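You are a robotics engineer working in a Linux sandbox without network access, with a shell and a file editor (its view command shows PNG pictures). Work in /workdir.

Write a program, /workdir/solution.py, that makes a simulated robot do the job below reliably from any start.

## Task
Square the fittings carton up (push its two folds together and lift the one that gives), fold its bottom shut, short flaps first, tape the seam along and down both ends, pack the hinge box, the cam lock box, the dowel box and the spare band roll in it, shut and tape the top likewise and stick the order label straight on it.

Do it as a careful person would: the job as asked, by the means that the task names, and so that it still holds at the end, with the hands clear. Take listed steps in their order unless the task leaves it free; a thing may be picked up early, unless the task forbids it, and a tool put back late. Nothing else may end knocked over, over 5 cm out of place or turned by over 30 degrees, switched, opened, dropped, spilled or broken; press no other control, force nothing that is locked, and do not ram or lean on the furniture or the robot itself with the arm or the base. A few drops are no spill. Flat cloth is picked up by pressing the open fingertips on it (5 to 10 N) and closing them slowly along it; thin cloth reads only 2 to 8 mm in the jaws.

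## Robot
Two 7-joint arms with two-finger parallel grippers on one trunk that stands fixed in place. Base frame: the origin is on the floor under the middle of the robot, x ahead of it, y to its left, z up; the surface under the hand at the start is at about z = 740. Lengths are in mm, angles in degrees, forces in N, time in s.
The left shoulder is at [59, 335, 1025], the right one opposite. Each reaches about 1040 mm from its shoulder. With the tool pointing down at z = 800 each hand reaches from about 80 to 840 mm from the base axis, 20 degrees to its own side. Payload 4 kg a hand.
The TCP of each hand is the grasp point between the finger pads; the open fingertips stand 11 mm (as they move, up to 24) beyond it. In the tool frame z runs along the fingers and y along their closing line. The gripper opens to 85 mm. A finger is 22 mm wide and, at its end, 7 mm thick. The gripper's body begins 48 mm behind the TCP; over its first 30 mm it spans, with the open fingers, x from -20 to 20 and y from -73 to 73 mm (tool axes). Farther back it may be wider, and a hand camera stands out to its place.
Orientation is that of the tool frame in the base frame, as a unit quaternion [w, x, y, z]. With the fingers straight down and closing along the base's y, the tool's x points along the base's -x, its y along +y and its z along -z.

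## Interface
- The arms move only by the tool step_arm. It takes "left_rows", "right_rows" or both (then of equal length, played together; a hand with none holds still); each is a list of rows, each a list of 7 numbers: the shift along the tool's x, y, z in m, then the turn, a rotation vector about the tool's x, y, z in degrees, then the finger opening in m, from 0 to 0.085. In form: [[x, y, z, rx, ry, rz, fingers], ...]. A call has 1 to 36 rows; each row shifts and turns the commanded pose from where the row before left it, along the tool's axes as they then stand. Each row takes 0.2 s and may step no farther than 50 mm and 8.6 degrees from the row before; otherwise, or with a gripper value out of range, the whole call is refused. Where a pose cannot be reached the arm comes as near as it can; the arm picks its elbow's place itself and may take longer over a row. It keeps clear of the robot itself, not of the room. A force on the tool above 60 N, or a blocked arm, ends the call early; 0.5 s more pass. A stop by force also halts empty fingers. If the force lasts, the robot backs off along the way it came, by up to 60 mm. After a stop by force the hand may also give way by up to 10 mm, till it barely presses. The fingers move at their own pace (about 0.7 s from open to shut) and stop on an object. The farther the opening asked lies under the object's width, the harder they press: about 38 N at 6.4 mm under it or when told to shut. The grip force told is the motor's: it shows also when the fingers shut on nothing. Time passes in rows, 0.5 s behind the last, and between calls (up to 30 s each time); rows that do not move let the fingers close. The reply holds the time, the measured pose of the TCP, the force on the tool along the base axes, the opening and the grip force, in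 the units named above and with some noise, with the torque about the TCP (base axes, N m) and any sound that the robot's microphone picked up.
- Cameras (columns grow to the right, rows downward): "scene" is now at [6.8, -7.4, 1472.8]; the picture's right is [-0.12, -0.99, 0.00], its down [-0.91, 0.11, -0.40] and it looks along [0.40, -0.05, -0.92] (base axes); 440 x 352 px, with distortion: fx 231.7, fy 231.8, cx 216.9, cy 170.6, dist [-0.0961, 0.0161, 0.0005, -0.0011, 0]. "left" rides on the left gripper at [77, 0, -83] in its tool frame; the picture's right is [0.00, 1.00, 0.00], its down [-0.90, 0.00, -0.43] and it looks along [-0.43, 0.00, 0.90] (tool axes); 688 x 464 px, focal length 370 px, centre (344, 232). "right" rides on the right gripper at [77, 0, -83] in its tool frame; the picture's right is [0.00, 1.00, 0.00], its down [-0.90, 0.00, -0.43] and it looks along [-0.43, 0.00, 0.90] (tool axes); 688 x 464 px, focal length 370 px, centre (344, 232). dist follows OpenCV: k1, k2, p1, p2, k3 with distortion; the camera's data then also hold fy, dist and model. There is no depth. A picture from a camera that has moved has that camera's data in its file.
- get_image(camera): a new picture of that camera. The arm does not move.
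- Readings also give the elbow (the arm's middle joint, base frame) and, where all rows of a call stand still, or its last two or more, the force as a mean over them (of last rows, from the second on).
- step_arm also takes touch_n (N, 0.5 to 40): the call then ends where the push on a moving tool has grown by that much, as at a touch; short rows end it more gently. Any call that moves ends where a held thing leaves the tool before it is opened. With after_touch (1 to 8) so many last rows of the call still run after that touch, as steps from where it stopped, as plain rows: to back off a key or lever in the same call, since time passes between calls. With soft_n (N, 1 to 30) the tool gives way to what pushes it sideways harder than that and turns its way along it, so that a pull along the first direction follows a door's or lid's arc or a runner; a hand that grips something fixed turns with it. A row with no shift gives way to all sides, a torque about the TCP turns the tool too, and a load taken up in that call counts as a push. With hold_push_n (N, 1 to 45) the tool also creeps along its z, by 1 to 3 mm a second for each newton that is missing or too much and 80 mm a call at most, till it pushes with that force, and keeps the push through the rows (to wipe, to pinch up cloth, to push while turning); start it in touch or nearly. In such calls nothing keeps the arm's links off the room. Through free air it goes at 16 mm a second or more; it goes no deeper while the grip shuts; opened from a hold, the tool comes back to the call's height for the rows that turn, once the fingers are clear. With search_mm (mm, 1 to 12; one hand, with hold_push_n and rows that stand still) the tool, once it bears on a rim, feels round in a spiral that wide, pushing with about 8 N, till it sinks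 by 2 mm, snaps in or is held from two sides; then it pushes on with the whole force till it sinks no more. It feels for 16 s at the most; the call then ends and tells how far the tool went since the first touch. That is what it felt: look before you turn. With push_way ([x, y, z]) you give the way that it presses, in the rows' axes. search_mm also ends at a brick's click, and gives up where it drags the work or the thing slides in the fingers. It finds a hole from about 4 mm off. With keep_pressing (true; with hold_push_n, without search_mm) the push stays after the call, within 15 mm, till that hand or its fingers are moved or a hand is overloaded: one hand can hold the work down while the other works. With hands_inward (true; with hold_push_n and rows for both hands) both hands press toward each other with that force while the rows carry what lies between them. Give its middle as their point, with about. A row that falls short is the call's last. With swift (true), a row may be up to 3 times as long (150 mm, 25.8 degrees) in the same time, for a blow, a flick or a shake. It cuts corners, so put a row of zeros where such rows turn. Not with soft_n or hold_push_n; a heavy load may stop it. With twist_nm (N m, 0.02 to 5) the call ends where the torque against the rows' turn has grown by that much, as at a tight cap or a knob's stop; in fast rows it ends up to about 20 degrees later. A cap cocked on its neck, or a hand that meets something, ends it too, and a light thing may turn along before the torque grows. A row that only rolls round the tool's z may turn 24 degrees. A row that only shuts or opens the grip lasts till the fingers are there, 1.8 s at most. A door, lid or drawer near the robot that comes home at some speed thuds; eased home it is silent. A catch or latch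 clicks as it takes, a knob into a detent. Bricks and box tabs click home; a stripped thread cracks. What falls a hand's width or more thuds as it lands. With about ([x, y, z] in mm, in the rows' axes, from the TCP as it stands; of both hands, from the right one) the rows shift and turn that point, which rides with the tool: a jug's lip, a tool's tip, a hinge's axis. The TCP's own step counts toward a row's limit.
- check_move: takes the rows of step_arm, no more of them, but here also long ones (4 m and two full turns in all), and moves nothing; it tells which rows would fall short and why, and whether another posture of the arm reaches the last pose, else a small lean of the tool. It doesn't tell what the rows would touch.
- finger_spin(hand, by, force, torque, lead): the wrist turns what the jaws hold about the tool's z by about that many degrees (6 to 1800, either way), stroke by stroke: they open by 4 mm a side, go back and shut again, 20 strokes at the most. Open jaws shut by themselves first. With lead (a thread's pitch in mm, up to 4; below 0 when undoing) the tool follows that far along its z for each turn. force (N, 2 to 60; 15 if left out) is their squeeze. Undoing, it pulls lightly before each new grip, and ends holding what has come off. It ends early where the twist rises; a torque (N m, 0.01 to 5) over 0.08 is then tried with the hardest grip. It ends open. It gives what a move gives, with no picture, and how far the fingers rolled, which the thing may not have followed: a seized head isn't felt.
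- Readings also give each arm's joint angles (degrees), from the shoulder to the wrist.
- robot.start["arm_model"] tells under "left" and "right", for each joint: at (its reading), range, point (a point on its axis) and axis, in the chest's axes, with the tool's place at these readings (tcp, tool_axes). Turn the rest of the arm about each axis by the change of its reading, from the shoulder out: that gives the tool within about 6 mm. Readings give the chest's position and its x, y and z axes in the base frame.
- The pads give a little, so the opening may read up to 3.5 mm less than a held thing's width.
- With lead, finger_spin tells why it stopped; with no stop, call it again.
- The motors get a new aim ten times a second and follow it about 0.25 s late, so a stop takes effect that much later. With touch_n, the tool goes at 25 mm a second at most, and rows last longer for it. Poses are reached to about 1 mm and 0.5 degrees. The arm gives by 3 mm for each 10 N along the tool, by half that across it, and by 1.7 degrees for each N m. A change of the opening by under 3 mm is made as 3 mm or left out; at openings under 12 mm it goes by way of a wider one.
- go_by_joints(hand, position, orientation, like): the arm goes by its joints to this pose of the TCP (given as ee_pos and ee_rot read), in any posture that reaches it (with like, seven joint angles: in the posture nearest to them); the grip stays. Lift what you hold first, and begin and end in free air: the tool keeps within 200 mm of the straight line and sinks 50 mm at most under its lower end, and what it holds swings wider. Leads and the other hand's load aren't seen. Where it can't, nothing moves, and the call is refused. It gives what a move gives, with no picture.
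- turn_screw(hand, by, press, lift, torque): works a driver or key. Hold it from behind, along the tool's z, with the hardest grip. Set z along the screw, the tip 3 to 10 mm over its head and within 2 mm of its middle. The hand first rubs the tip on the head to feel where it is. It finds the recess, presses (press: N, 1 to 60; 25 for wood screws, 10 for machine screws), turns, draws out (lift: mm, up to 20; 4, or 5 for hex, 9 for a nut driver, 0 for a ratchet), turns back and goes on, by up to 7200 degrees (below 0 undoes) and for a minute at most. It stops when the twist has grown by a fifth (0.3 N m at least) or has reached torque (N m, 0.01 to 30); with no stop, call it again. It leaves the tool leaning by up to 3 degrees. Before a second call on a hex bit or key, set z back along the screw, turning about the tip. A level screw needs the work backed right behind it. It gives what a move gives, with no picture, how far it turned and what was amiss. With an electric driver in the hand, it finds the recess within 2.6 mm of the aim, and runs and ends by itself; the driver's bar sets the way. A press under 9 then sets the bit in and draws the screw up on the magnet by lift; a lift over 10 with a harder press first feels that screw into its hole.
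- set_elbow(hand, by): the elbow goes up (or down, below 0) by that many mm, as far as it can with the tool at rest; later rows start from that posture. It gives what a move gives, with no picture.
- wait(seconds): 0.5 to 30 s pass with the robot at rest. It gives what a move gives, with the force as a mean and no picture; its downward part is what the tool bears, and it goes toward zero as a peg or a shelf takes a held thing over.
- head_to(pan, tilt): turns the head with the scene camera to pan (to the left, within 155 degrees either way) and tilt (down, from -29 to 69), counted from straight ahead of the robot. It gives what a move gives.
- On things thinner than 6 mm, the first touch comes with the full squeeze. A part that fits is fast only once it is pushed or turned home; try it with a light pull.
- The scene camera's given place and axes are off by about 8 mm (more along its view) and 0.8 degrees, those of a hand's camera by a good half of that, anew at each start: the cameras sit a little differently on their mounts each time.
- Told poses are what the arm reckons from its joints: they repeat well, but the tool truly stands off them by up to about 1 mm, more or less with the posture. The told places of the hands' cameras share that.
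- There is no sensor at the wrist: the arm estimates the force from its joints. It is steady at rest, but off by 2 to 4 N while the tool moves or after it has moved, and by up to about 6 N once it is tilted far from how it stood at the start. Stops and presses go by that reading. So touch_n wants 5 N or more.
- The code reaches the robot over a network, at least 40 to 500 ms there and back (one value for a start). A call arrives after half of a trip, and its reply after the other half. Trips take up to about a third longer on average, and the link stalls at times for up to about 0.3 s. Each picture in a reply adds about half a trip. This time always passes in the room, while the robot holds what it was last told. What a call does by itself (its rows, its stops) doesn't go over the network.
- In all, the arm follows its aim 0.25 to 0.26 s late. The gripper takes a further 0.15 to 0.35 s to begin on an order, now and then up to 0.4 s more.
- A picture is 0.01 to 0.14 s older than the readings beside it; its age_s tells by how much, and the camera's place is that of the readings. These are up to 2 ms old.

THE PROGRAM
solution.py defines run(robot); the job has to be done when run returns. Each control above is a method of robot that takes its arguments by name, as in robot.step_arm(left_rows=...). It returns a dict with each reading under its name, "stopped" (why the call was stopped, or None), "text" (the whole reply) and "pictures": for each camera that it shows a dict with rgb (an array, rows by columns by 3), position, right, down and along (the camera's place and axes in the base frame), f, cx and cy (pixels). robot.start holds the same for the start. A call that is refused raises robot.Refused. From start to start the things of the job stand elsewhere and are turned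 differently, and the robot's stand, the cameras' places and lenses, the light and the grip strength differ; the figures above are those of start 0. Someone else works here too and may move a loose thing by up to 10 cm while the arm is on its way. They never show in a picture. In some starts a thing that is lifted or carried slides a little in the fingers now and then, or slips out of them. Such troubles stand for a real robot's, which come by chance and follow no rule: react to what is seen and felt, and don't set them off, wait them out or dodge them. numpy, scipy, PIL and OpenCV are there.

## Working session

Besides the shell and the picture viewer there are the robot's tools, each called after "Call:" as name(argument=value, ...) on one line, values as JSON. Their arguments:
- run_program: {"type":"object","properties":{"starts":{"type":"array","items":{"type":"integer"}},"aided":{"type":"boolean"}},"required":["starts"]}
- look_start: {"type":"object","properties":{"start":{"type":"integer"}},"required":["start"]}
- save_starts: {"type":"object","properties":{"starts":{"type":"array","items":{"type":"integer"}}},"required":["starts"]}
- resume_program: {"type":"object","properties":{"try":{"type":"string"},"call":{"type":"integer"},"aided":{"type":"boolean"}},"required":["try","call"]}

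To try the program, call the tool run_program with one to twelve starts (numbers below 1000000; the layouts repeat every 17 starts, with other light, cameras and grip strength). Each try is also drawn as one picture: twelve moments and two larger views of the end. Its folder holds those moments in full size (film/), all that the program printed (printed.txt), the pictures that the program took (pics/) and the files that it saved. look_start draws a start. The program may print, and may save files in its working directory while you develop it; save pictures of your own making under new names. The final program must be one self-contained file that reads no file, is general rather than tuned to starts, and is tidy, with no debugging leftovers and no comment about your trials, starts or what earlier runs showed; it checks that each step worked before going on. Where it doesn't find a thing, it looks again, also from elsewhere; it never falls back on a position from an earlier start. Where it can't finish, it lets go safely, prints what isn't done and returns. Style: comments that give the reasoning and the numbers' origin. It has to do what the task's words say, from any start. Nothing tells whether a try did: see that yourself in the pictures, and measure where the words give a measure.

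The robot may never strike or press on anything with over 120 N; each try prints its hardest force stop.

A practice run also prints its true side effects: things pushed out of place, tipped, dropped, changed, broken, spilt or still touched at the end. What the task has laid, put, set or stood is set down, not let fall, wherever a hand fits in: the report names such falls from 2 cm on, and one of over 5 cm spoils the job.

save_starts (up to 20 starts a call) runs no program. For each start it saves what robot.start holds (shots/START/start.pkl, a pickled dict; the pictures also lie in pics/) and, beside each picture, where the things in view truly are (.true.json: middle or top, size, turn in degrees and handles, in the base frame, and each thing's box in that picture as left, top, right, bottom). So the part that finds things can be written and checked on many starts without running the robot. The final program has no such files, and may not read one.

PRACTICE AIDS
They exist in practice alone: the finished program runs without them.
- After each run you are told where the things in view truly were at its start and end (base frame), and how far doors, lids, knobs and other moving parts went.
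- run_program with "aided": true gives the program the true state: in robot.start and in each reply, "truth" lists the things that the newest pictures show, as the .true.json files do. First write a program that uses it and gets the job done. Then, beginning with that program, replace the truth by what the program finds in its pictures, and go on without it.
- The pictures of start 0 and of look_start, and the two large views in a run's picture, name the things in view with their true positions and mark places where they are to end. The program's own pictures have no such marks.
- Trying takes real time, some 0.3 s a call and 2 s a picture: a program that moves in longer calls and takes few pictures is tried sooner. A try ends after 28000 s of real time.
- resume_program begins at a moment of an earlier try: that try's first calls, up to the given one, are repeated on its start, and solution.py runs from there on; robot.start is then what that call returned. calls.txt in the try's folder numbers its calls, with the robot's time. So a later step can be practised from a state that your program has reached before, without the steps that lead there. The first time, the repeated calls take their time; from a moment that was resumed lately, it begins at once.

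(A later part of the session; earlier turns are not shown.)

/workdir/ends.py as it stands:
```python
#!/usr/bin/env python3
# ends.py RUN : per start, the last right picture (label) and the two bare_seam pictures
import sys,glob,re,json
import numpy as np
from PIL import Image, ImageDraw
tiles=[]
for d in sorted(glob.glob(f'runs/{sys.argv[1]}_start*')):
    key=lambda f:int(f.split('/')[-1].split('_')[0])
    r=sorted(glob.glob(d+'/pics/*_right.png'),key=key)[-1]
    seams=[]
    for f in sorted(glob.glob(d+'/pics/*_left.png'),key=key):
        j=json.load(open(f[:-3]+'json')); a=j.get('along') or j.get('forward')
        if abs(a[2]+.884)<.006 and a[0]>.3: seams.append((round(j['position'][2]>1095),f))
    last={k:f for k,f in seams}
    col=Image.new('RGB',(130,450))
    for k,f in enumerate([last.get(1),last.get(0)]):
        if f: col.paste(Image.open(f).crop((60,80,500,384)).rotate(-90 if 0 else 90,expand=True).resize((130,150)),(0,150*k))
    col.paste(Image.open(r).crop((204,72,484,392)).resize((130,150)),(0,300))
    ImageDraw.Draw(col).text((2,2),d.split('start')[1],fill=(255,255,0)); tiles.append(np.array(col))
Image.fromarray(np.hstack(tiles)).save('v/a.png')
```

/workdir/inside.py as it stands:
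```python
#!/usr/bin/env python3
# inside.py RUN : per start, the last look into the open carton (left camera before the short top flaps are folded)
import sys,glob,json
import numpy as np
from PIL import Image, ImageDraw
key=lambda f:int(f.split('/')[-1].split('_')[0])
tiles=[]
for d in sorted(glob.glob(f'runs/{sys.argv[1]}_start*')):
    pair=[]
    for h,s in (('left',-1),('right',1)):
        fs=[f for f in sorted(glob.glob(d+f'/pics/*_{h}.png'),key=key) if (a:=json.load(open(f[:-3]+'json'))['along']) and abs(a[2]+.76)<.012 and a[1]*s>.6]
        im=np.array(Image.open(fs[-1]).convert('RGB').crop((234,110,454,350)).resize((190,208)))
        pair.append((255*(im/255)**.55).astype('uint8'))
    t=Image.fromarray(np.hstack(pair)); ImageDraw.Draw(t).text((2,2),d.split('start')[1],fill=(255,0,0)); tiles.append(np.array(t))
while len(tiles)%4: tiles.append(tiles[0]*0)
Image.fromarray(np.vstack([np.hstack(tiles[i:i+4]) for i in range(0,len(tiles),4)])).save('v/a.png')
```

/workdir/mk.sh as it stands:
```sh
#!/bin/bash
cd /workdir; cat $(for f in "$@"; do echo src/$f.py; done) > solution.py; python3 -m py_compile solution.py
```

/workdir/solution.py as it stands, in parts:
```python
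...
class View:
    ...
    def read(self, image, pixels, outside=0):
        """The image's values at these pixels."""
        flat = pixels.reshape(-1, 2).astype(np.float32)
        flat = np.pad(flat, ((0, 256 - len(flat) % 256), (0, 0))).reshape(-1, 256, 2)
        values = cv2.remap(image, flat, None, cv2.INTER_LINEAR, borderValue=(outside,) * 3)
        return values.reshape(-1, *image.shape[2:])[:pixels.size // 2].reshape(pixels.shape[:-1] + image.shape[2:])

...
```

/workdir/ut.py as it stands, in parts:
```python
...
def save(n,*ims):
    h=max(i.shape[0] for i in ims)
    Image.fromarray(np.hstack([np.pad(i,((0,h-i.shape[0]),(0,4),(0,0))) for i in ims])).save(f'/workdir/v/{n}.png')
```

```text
truly, at the end (base frame, mm): fittings carton middle [645.0, 212.0, 790.0], turned -20.0 degrees; order label middle [635.0, 181.0, 840.0], turned -111.0 degrees; fittings carton left top flap middle [550.0, 165.0, 834.0], turned to 90.0 degrees (shut 90.0, open 0.0); fittings carton left wall middle [514.0, 178.0, 790.0], turned to 89.9 degrees (shut 90.0, open 0.0); fittings carton back top flap middle [605.0, 103.0, 838.0], turned to 90.2 degrees (shut 90.0, open 0.0); fittings carton back wall middle [592.0, 68.0, 790.0], turned to 90.1 degrees (shut 90.0, open 0.0); fittings carton front top flap middle [632.0, 176.0, 838.0], turned to 90.3 degrees (shut 90.0, open 0.0)
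truly, parts that move: fittings carton back bottom flap turns from 90 (shut) to 0 (open) degrees: 0 at the start, 0 to 90.3 on the way, 90 at the end; fittings carton front bottom flap turns from 90 (shut) to 0 (open) degrees: 0 at the start, 0 to 90.6 on the way, 90 at the end; fittings carton right bottom flap turns from 90 (shut) to 0 (open) degrees: -0 at the start, -0 to 121.1 on the way, 89.7 at the end; fittings carton left bottom flap turns from 90 (shut) to 0 (open) degrees: 0 at the start, 0 to 131.7 on the way, 89.7 at the end; fittings carton left wall turns from 90 (shut) to 0 (open) degrees: 2 at the start, 2 to 135 on the way, 89.9 at the end; fittings carton left top flap turns from 90 (shut) to 0 (open) degrees: 0 at the start, 0 to 126.1 on the way, 90 at the end; fittings carton back wall turns from 90 (shut) to 0 (open) degrees: 178 at the start, 45 to 178 on the way, 90.1 at the end; fittings carton front top flap turns from 90 (shut) to 0 (open) degrees: 0 at the start, -1.2 to 90.3 on the way, 90.3 at the end
The carton is packed, taped and labelled.

start 235: the program ran to its end; ended at 1388 s after 555 calls; force stops 0; side effects: none; picture: runs/069_start235/film.png
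truly, at the start (base frame, mm): fittings carton middle [570.0, 76.0, 742.0], turned -84.0 degrees; hinge box middle [712.0, 394.0, 757.0], turned -81.0 degrees; fittings carton inside top [528.0, 71.0, 818.0], turned -84.0 degrees; cam lock box middle [598.0, 311.0, 755.0], turned 38.0 degrees; dowel box middle [488.0, 248.0, 756.0], turned -120.0 degrees; spare band roll middle [506.0, 470.0, 751.0], turned -22.0 degrees; order label middle [654.0, -426.0, 815.0], turned -108.0 degrees; fittings carton back bottom flap middle [499.0, -82.0, 751.0], turned to 0.0 degrees (shut 90.0, open 0.0); fittings carton back wall middle [585.0, -73.0, 751.0], turned to 178.0 degrees (shut 90.0, open 0.0); fittings carton front bottom flap middle [484.0, 67.0, 742.0], turned to 0.0 degrees (shut 90.0, open 0.0); fittings carton left bottom flap middle [484.0, 102.0, 748.0], turned to 0.0 degrees (shut 90.0, open 0.0); fittings carton left wall middle [566.0, 111.0, 748.0], turned to 2.0 degrees (shut 90.0, open 0.0); fittings carton back top flap middle [671.0, -65.0, 751.0], turned to 0.0 degrees (shut 90.0, open 0.0); red tape gun middle [573.0, -271.0, 769.0], turned -5.0 degrees; fittings carton front top flap middle [656.0, 84.0, 742.0], turned to 0.0 degrees (shut 90.0, open 0.0); fittings carton left top flap middle [648.0, 119.0, 748.0], turned to 0.0 degrees (shut 90.0, open 0.0)
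truly, at the end (base frame, mm): fittings carton middle [635.0, 235.0, 790.0], turned -15.0 degrees; order label middle [628.0, 202.0, 840.0], turned -105.0 degrees; fittings carton left top flap middle [545.0, 180.0, 834.0], turned to 90.0 degrees (shut 90.0, open 0.0); fittings carton left wall middle [508.0, 189.0, 790.0], turned to 88.8 degrees (shut 90.0, open 0.0); fittings carton back top flap middle [608.0, 123.0, 838.0], turned to 90.2 degrees (shut 90.0, open 0.0); fittings carton back wall middle [598.0, 86.0, 790.0], turned to 91.2 degrees (shut 90.0, open 0.0); fittings carton front top flap middle [625.0, 198.0, 838.0], turned to 90.3 degrees (shut 90.0, open 0.0); fittings carton back bottom flap middle [608.0, 123.0, 742.0], turned to 90.0 degrees (shut 90.0, open 0.0)
truly, parts that move: fittings carton back bottom flap turns from 90 (shut) to 0 (open) degrees: 0 at the start, 0 to 90.3 on the way, 90 at the end; fittings carton back wall turns from 90 (shut) to 0 (open) degrees: 178 at the start, 45 to 178 on the way, 91.2 at the end; fittings carton front bottom flap turns from 90 (shut) to 0 (open) degrees: 0 at the start, 0 to 90.5 on the way, 90 at the end; fittings carton left bottom flap turns from 90 (shut) to 0 (open) degrees: 0 at the start, 0 to 131.6 on the way, 89.7 at the end; fittings carton left wall turns from 90 (shut) to 0 (open) degrees: 2 at the start, 2 to 135 on the way, 88.8 at the end; fittings carton back top flap turns from 90 (shut) to 0 (open) degrees: 0 at the start, -0.9 to 90.6 on the way, 90.2 at the end; fittings carton front top flap turns from 90 (shut) to 0 (open) degrees: 0 at the start, -0.8 to 90.3 on the way, 90.3 at the end; fittings carton left top flap turns from 90 (shut) to 0 (open) degrees: 0 at the start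, 0 to 128 on the way, 90 at the end
Trying to pack it and fold the short top flaps: the spare band roll slipped out of the fingers.
The carton is packed, taped and labelled.

start 236: the program ran to its end; ended at 1905 s after 745 calls; force stops 0; side effects: none; picture: runs/069_start236/film.png
truly, at the start (base frame, mm): fittings carton middle [527.0, 55.0, 742.0], turned -87.0 degrees; hinge box middle [788.0, 189.0, 757.0], turned 3.0 degrees; fittings carton inside top [485.0, 53.0, 818.0], turned -87.0 degrees; cam lock box middle [637.0, 234.0, 755.0], turned -61.0 degrees; dowel box middle [769.0, 91.0, 756.0], turned -174.0 degrees; spare band roll middle [527.0, 336.0, 751.0], turned 178.0 degrees; order label middle [555.0, -514.0, 815.0], turned -71.0 degrees; fittings carton back bottom flap middle [449.0, -99.0, 751.0], turned to 0.0 degrees (shut 90.0, open 0.0); fittings carton back wall middle [535.0, -94.0, 751.0], turned to 178.0 degrees (shut 90.0, open 0.0); fittings carton left wall middle [526.0, 90.0, 748.0], turned to 2.0 degrees (shut 90.0, open 0.0); fittings carton left top flap middle [608.0, 95.0, 748.0], turned to 0.0 degrees (shut 90.0, open 0.0); fittings carton left bottom flap middle [443.0, 86.0, 748.0], turned to 0.0 degrees (shut 90.0, open 0.0); fittings carton back top flap middle [621.0, -90.0, 751.0], turned to 0.0 degrees (shut 90.0, open 0.0); fittings carton front bottom flap middle [441.0, 51.0, 742.0], turned to 0.0 degrees (shut 90.0, open 0.0); fittings carton front top flap middle [614.0, 60.0, 742.0], turned to 0.0 degrees (shut 90.0, open 0.0); red tape gun middle [652.0, -331.0, 769.0], turned 1.0 degrees
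truly, at the end (base frame, mm): fittings carton middle [645.0, 211.0, 790.0], turned -20.0 degrees; order label middle [635.0, 180.0, 840.0], turned -111.0 degrees; fittings carton left top flap middle [549.0, 165.0, 834.0], turned to 90.0 degrees (shut 90.0, open 0.0); fittings carton left wall middle [513.0, 178.0, 790.0], turned to 90.2 degrees (shut 90.0, open 0.0); fittings carton back top flap middle [604.0, 103.0, 838.0], turned to 90.2 degrees (shut 90.0, open 0.0); fittings carton back wall middle [591.0, 67.0, 790.0], turned to 89.8 degrees (shut 90.0, open 0.0); fittings carton front top flap middle [632.0, 176.0, 838.0], turned to 90.3 degrees (shut 90.0, open 0.0)
truly, parts that move: fittings carton back bottom flap turns from 90 (shut) to 0 (open) degrees: 0 at the start, 0 to 90.3 on the way, 90 at the end; fittings carton back wall turns from 90 (shut) to 0 (open) degrees: 178 at the start, 45 to 178 on the way, 89.8 at the end; fittings carton left wall turns from 90 (shut) to 0 (open) degrees: 2 at the start, 2 to 135 on the way, 90.2 at the end; fittings carton left top flap turns from 90 (shut) to 0 (open) degrees: 0 at the start, 0 to 125.9 on the way, 90 at the end; fittings carton left bottom flap turns from 90 (shut) to 0 (open) degrees: 0 at the start, 0 to 123 on the way, 89.7 at the end; fittings carton back top flap turns from 90 (shut) to 0 (open) degrees: 0 at the start, -0.5 to 90.7 on the way, 90.2 at the end; fittings carton front bottom flap turns from 90 (shut) to 0 (open) degrees: 0 at the start, 0 to 90.6 on the way, 90 at the end; fittings carton front top flap turns from 90 (shut) to 0 (open) degrees: 0 at the start, -0.8 to 90.3 on the way, 90.3 at the end
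Trying to square the carton up: the dowel box slipped out of the fingers.
Trying to tape the top: the tape gun slipped out of the fingers.
Trying to tape the top: the tape gun slipped out of the fingers.
The carton is packed, taped and labelled.

start 237: the program ran to its end; ended at 1348 s after 533 calls; force stops 0; side effects: none; picture: runs/069_start237/film.png
truly, at the start (base frame, mm): fittings carton middle [468.0, 90.0, 742.0], turned -96.0 degrees; hinge box middle [650.0, 325.0, 757.0], turned 80.0 degrees; fittings carton inside top [427.0, 95.0, 818.0], turned -96.0 degrees; cam lock box middle [494.0, 353.0, 755.0], turned -93.0 degrees; dowel box middle [401.0, 311.0, 756.0], turned -26.0 degrees; spare band roll middle [453.0, 476.0, 751.0], turned 177.0 degrees; order label middle [472.0, -420.0, 815.0], turned -97.0 degrees; fittings carton back wall middle [453.0, -59.0, 751.0], turned to 178.0 degrees (shut 90.0, open 0.0); fittings carton back top flap middle [539.0, -68.0, 751.0], turned to 0.0 degrees (shut 90.0, open 0.0); fittings carton back bottom flap middle [367.0, -50.0, 751.0], turned to 0.0 degrees (shut 90.0, open 0.0); red tape gun middle [539.0, -265.0, 769.0], turned -6.0 degrees; fittings carton front top flap middle [554.0, 82.0, 742.0], turned to 0.0 degrees (shut 90.0, open 0.0); fittings carton front bottom flap middle [383.0, 99.0, 742.0], turned to 0.0 degrees (shut 90.0, open 0.0); fittings carton left wall middle [472.0, 125.0, 748.0], turned to 2.0 degrees (shut 90.0, open 0.0); fittings carton left top flap middle [554.0, 117.0, 748.0], turned to 0.0 degrees (shut 90.0, open 0.0); fittings carton left bottom flap middle [390.0, 134.0, 748.0], turned to 0.0 degrees (shut 90.0, open 0.0)
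truly, at the end (base frame, mm): fittings carton middle [579.0, 213.0, 790.0], turned -20.0 degrees; order label middle [571.0, 181.0, 840.0], turned -111.0 degrees; fittings carton left top flap middle [486.0, 166.0, 834.0], turned to 90.0 degrees (shut 90.0, open 0.0); fittings carton left wall middle [450.0, 178.0, 790.0], turned to 88.0 degrees (shut 90.0, open 0.0); fittings carton back top flap middle [544.0, 103.0, 838.0], turned to 90.2 degrees (shut 90.0, open 0.0); fittings carton front top flap middle [566.0, 177.0, 838.0], turned to 90.3 degrees (shut 90.0, open 0.0); fittings carton back wall middle [531.0, 67.0, 790.0], turned to 92.0 degrees (shut 90.0, open 0.0); fittings carton right wall middle [660.0, 102.0, 790.0], turned to 88.0 degrees (shut 90.0, open 0.0)
truly, parts that move: fittings carton back wall turns from 90 (shut) to 0 (open) degrees: 178 at the start, 45 to 178 on the way, 92 at the end; fittings carton back top flap turns from 90 (shut) to 0 (open) degrees: 0 at the start, -0.6 to 90.5 on the way, 90.2 at the end; fittings carton back bottom flap turns from 90 (shut) to 0 (open) degrees: 0 at the start, 0 to 90.3 on the way, 90 at the end; fittings carton front top flap turns from 90 (shut) to 0 (open) degrees: 0 at the start, -0.8 to 90.3 on the way, 90.3 at the end; fittings carton front bottom flap turns from 90 (shut) to 0 (open) degrees: 0 at the start, 0 to 90.5 on the way, 90 at the end; fittings carton left wall turns from 90 (shut) to 0 (open) degrees: 2 at the start, 2 to 135 on the way, 88 at the end; fittings carton left top flap turns from 90 (shut) to 0 (open) degrees: 0 at the start, 0 to 127.7 on the way, 90 at the end; fittings carton left bottom flap turns from 90 (shut) to 0 (open) degrees: 0 at the start, 0 to 125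 on the way, 89.7 at the end
Trying to square the carton up: the hinge box is not as expected.
The carton is packed, taped and labelled.

start 238: the program ran to its end; ended at 1423 s after 569 calls; force stops 0; side effects: none; picture: runs/069_start238/film.png
truly, at the start (base frame, mm): fittings carton middle [473.0, 12.0, 742.0], turned -90.0 degrees; hinge box middle [522.0, 175.0, 757.0], turned -174.0 degrees; fittings carton inside top [431.0, 12.0, 818.0], turned -90.0 degrees; cam lock box middle [488.0, 298.0, 755.0], turned -155.0 degrees; dowel box middle [366.0, 214.0, 756.0], turned -96.0 degrees; spare band roll middle [653.0, 152.0, 751.0], turned -107.0 degrees; order label middle [492.0, -499.0, 815.0], turned -77.0 degrees; fittings carton back wall middle [474.0, -138.0, 751.0], turned to 178.0 degrees (shut 90.0, open 0.0); fittings carton back bottom flap middle [388.0, -139.0, 751.0], turned to 0.0 degrees (shut 90.0, open 0.0); fittings carton back top flap middle [561.0, -137.0, 751.0], turned to 0.0 degrees (shut 90.0, open 0.0); fittings carton front bottom flap middle [387.0, 11.0, 742.0], turned to 0.0 degrees (shut 90.0, open 0.0); fittings carton left bottom flap middle [391.0, 46.0, 748.0], turned to 0.0 degrees (shut 90.0, open 0.0); red tape gun middle [502.0, -309.0, 769.0], turned 0.0 degrees; fittings carton left wall middle [473.0, 47.0, 748.0], turned to 2.0 degrees (shut 90.0, open 0.0); fittings carton front top flap middle [560.0, 13.0, 742.0], turned to 0.0 degrees (shut 90.0, open 0.0); fittings carton left top flap middle [555.0, 48.0, 748.0], turned to 0.0 degrees (shut 90.0, open 0.0)
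truly, at the end (base frame, mm): fittings carton middle [525.0, 234.0, 790.0], turned -15.0 degrees; order label middle [518.0, 202.0, 840.0], turned -104.0 degrees; fittings carton left top flap middle [434.0, 179.0, 834.0], turned to 90.0 degrees (shut 90.0, open 0.0); fittings carton left wall middle [397.0, 188.0, 790.0], turned to 89.5 degrees (shut 90.0, open 0.0); fittings carton back top flap middle [496.0, 122.0, 838.0], turned to 90.2 degrees (shut 90.0, open 0.0); fittings carton front top flap middle [515.0, 197.0, 838.0], turned to 90.3 degrees (shut 90.0, open 0.0); fittings carton back wall middle [486.0, 86.0, 790.0], turned to 90.5 degrees (shut 90.0, open 0.0)
truly, parts that move: fittings carton back wall turns from 90 (shut) to 0 (open) degrees: 178 at the start, 45 to 178 on the way, 90.5 at the end; fittings carton back bottom flap turns from 90 (shut) to 0 (open) degrees: 0 at the start, 0 to 90.3 on the way, 90 at the end; fittings carton back top flap turns from 90 (shut) to 0 (open) degrees: 0 at the start, -0.6 to 90.6 on the way, 90.2 at the end; fittings carton front bottom flap turns from 90 (shut) to 0 (open) degrees: 0 at the start, 0 to 90.6 on the way, 90 at the end; fittings carton left bottom flap turns from 90 (shut) to 0 (open) degrees: 0 at the start, 0 to 127.2 on the way, 89.7 at the end; fittings carton left wall turns from 90 (shut) to 0 (open) degrees: 2 at the start, 2 to 135 on the way, 89.5 at the end; fittings carton front top flap turns from 90 (shut) to 0 (open) degrees: 0 at the start, -0.5 to 90.3 on the way, 90.3 at the end; fittings carton left top flap turns from 90 (shut) to 0 (open) degrees: 0 at the start, 0 to 129.3 on the way, 90 at the end
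The carton is packed, taped and labelled.

start 239: the program ran to its end; ended at 1256 s after 553 calls; force stops 0; side effects: none; picture: runs/069_start239/film.png
truly, at the start (base frame, mm): fittings carton middle [520.0, 139.0, 742.0], turned -33.0 degrees; hinge box middle [747.0, 512.0, 757.0], turned 147.0 degrees; fittings carton inside top [497.0, 104.0, 818.0], turned -33.0 degrees; cam lock box middle [571.0, 311.0, 755.0], turned 144.0 degrees; dowel box middle [562.0, 412.0, 756.0], turned -104.0 degrees; spare band roll middle [612.0, 570.0, 751.0], turned 129.0 degrees; order label middle [489.0, -318.0, 815.0], turned -114.0 degrees; fittings carton left bottom flap middle [446.0, 89.0, 748.0], turned to 0.0 degrees (shut 90.0, open 0.0); fittings carton front bottom flap middle [473.0, 67.0, 742.0], turned to 0.0 degrees (shut 90.0, open 0.0); fittings carton left wall middle [490.0, 158.0, 748.0], turned to 2.0 degrees (shut 90.0, open 0.0); fittings carton back bottom flap middle [599.0, -15.0, 751.0], turned to 0.0 degrees (shut 90.0, open 0.0); red tape gun middle [557.0, -135.0, 769.0], turned 7.0 degrees; fittings carton left top flap middle [535.0, 227.0, 748.0], turned to 0.0 degrees (shut 90.0, open 0.0); fittings carton back wall middle [646.0, 58.0, 751.0], turned to 178.0 degrees (shut 90.0, open 0.0); fittings carton front top flap middle [567.0, 212.0, 742.0], turned to 0.0 degrees (shut 90.0, open 0.0); fittings carton back top flap middle [693.0, 130.0, 751.0], turned to 0.0 degrees (shut 90.0, open 0.0)
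truly, at the end (base frame, mm): fittings carton middle [614.0, 254.0, 790.0], turned -15.0 degrees; order label middle [607.0, 221.0, 840.0], turned -105.0 degrees; fittings carton left top flap middle [523.0, 198.0, 834.0], turned to 90.0 degrees (shut 90.0, open 0.0); fittings carton left wall middle [486.0, 208.0, 790.0], turned to 89.9 degrees (shut 90.0, open 0.0); fittings carton back top flap middle [584.0, 142.0, 838.0], turned to 90.2 degrees (shut 90.0, open 0.0); fittings carton back wall middle [574.0, 105.0, 790.0], turned to 90.1 degrees (shut 90.0, open 0.0); fittings carton front top flap middle [604.0, 217.0, 838.0], turned to 90.3 degrees (shut 90.0, open 0.0); fittings carton back bottom flap middle [584.0, 142.0, 742.0], turned to 90.0 degrees (shut 90.0, open 0.0); red tape gun middle [560.0, -133.0, 769.0], turned 7.0 degrees
truly, parts that move: fittings carton left bottom flap turns from 90 (shut) to 0 (open) degrees: 0 at the start, 0 to 133.8 on the way, 89.7 at the end; fittings carton front bottom flap turns from 90 (shut) to 0 (open) degrees: 0 at the start, 0 to 90.6 on the way, 90 at the end; fittings carton left wall turns from 90 (shut) to 0 (open) degrees: 2 at the start, 2 to 135 on the way, 89.9 at the end; fittings carton back bottom flap turns from 90 (shut) to 0 (open) degrees: 0 at the start, 0 to 90.3 on the way, 90 at the end; fittings carton left top flap turns from 90 (shut) to 0 (open) degrees: 0 at the start, 0 to 126.1 on the way, 90 at the end; fittings carton back wall turns from 90 (shut) to 0 (open) degrees: 178 at the start, 45 to 178 on the way, 90.1 at the end; fittings carton front top flap turns from 90 (shut) to 0 (open) degrees: 0 at the start, -0.6 to 90.3 on the way, 90.3 at the end; fittings carton back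 top flap turns from 90 (shut) to 0 (open) degrees: 0 at the start, -0.7 to 90.6 on the way, 90.2 at the end
The carton is packed, taped and labelled.
```

```bash
cd /workdir && ./mk.sh core eyes skills job && cmp solution.py solution_068.bak && cmp solution.py runs/068_start216/solution.py && echo same && python3 - <<'E'
import glob, os
import numpy as np
from PIL import Image, ImageDraw
tiles=[]
for d in sorted(glob.glob('runs/069_start*')):
    t=Image.new('RGB',(364,132))
    for k,n in enumerate(('far','near')):
        f=glob.glob(d+f'/**/end_{n}.png',recursive=True)
        if f: t.paste(Image.open(f[0]),(180*k,0))
        else: print('missing',d,n)
        ImageDraw.Draw(t).text((180*k+2,2),d.split('start')[1]+' '+n,fill=(255,255,0))
    tiles.append(np.array(t))
Image.fromarray(np.vstack([np.hstack(tiles[i:i+4]) for i in range(0,12,4)])).save('v/b.png')
E
./ends.py 069 && cp v/a.png v/c.png && ./inside.py 069
```

```text
same
```

View /workdir/v/b.png

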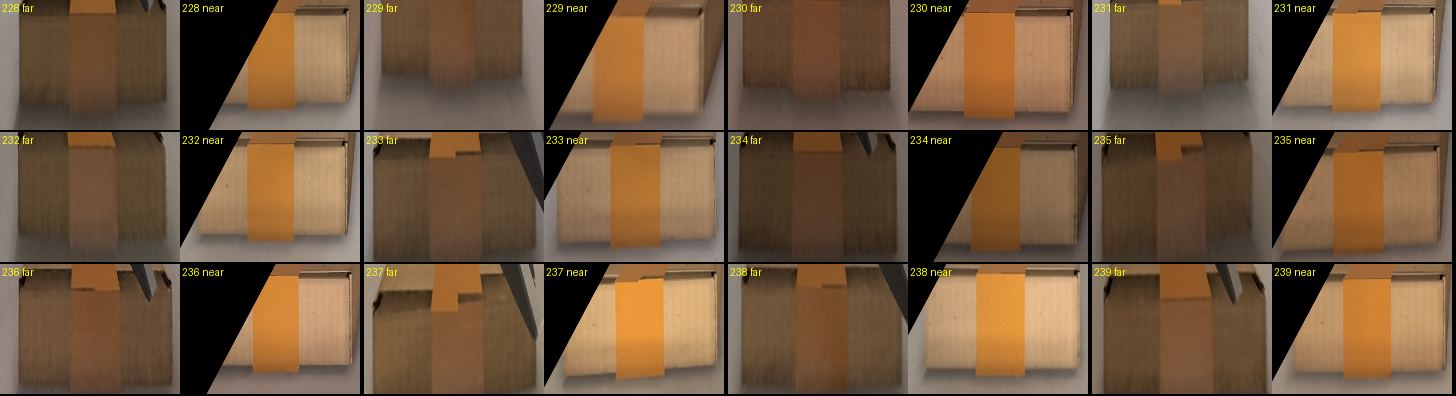

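View /workdir/v/c.png

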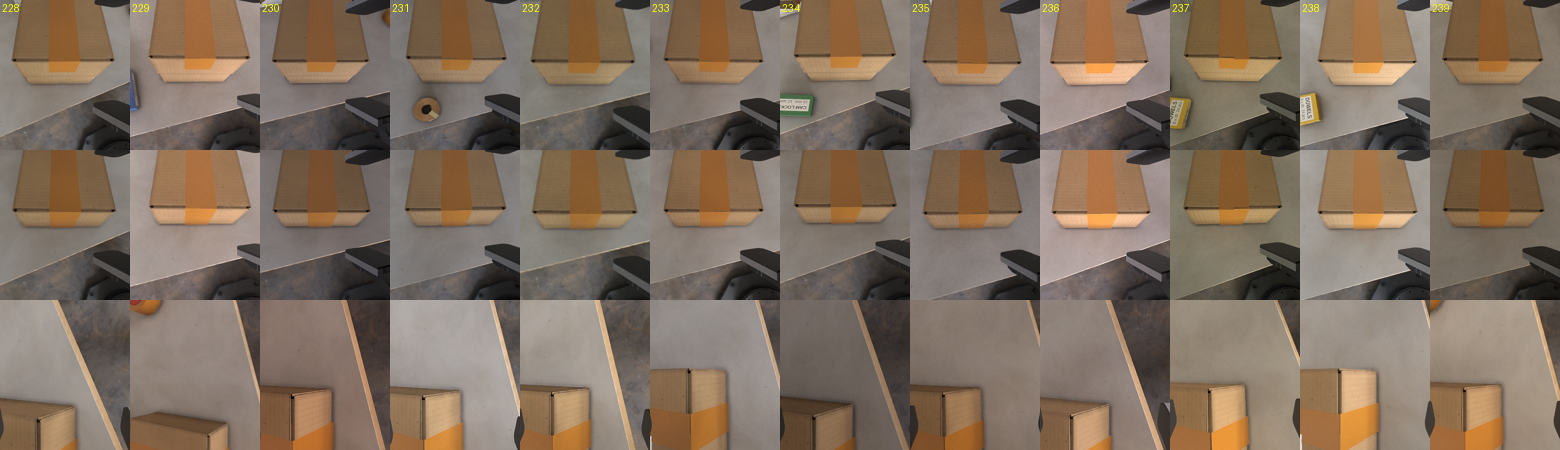

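View /workdir/v/a.png

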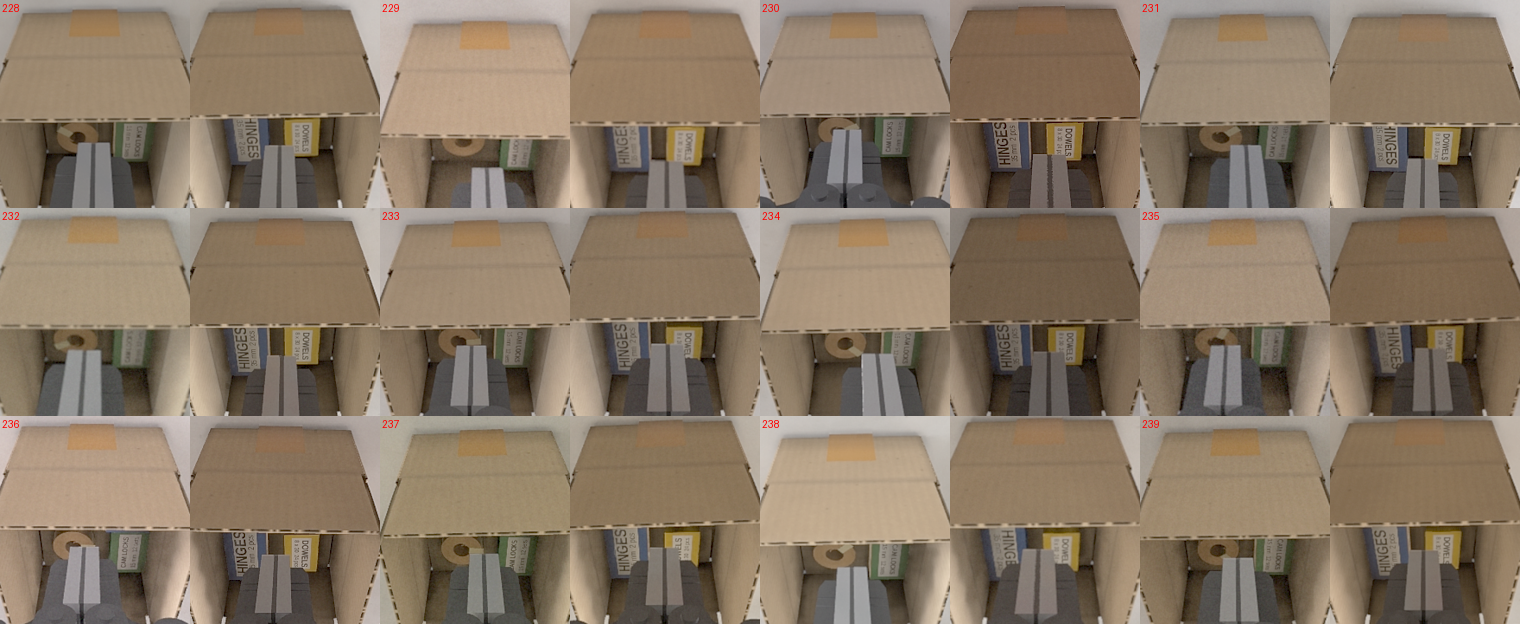

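```bash
cd /workdir && python3 - <<'E'
import ast, re, tokenize, io, collections
src=open('solution.py').read(); tree=ast.parse(src)
words=collections.Counter(t.string for t in tokenize.generate_tokens(io.StringIO(src).readline) if t.type==tokenize.NAME)
names=set()
for n in ast.walk(tree):
    if isinstance(n,(ast.FunctionDef,ast.ClassDef)): names.add(n.name)
    if isinstance(n,ast.Name) and isinstance(n.ctx,ast.Store): names.add(n.id)
    if isinstance(n,ast.Attribute) and isinstance(n.ctx,ast.Store): names.add(n.attr)
    if isinstance(n,ast.alias): names.add(n.asname or n.name)
print('used once:',[n for n in names if words[n]<2])
print('file/truth use:',re.findall(r'.*(?:\bopen\(|truth|imread|imwrite|pickle|np\.load|\.save\(|sleep).*',src))
print('trial words:',re.findall(r'(?i).*\b(?:trial|tries showed|start \d|starts|practice|aided|layout|experiment|todo|earlier)\b.*',src))
E
python3 - <<'E'
import glob, json
import numpy as np
from PIL import Image, ImageDraw
key=lambda f:int(f.split('/')[-1].split('_')[0])
tiles=[]
for d in sorted(glob.glob('/workdir/runs/069_start*')):
    r=sorted(glob.glob(d+'/pics/*_right.png'),key=key)[-5]
    s=sorted(glob.glob(d+'/pics/*_scene.png'),key=key)[-1]
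    t=Image.new('RGB',(380,180))
    t.paste(Image.open(r).crop((204,72,484,392)).resize((155,180)),(0,0)); t.paste(Image.open(s).crop((110,40,360,240)).resize((225,180)),(155,0))
    ImageDraw.Draw(t).text((2,2),d.split('start')[1],fill=(255,255,0)); tiles.append(np.array(t))
Image.fromarray(np.vstack([np.hstack(tiles[i:i+4]) for i in range(0,12,4)])).save('/workdir/v/a.png')
E
for r in 068 069; do echo $r; cat /workdir/runs/${r}_start*/printed.txt | sed 's/.*: //' | sort | uniq -c; done
for d in /workdir/runs/*; do [ -f $d/printed.txt ] && echo -n "$(basename $d | cut -c1-3) "; done | tr ' ' '\n' | uniq -c | tail -12
```

```text
used once: []
file/truth use: []
trial words: ['    further values with a likely spread; a fit starts from these, or from others. It looks the same again after', '        self.values, self.spread, self.starts = vec(*values), vec(*spread), [values, *others]', '    for first in model.starts:']
068
     12 The carton is packed, taped and labelled.
      1 the cam lock box slipped out of the fingers.
      3 the dowel box slipped out of the fingers.
      2 the hinge box is not as expected.
      1 the hinge box slipped out of the fingers.
      1 the spare band roll slipped out of the fingers.
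      2 the tape gun slipped out of the fingers.
069
     12 The carton is packed, taped and labelled.
      1 the carton has been moved.
      2 the dowel box slipped out of the fingers.
      1 the hinge box is not as expected.
      3 the hinge box slipped out of the fingers.
      3 the spare band roll slipped out of the fingers.
      2 the tape gun slipped out of the fingers.
     12 056
     10 058
     12 059
     12 061
     12 062
      2 063
     12 064
     12 065
      3 066
      1 067
     12 068
     12 069
```

View /workdir/v/a.png

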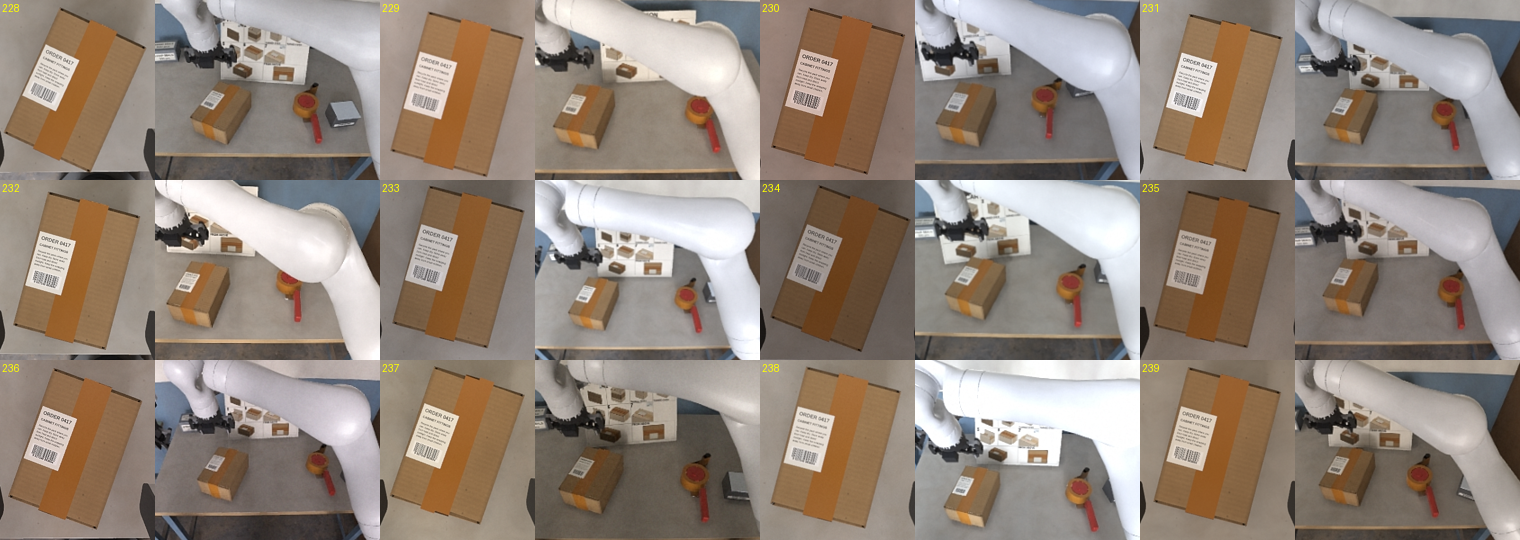

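```bash
cd /workdir && cmp solution.py solution_068.bak
```

```text
(no output)
```

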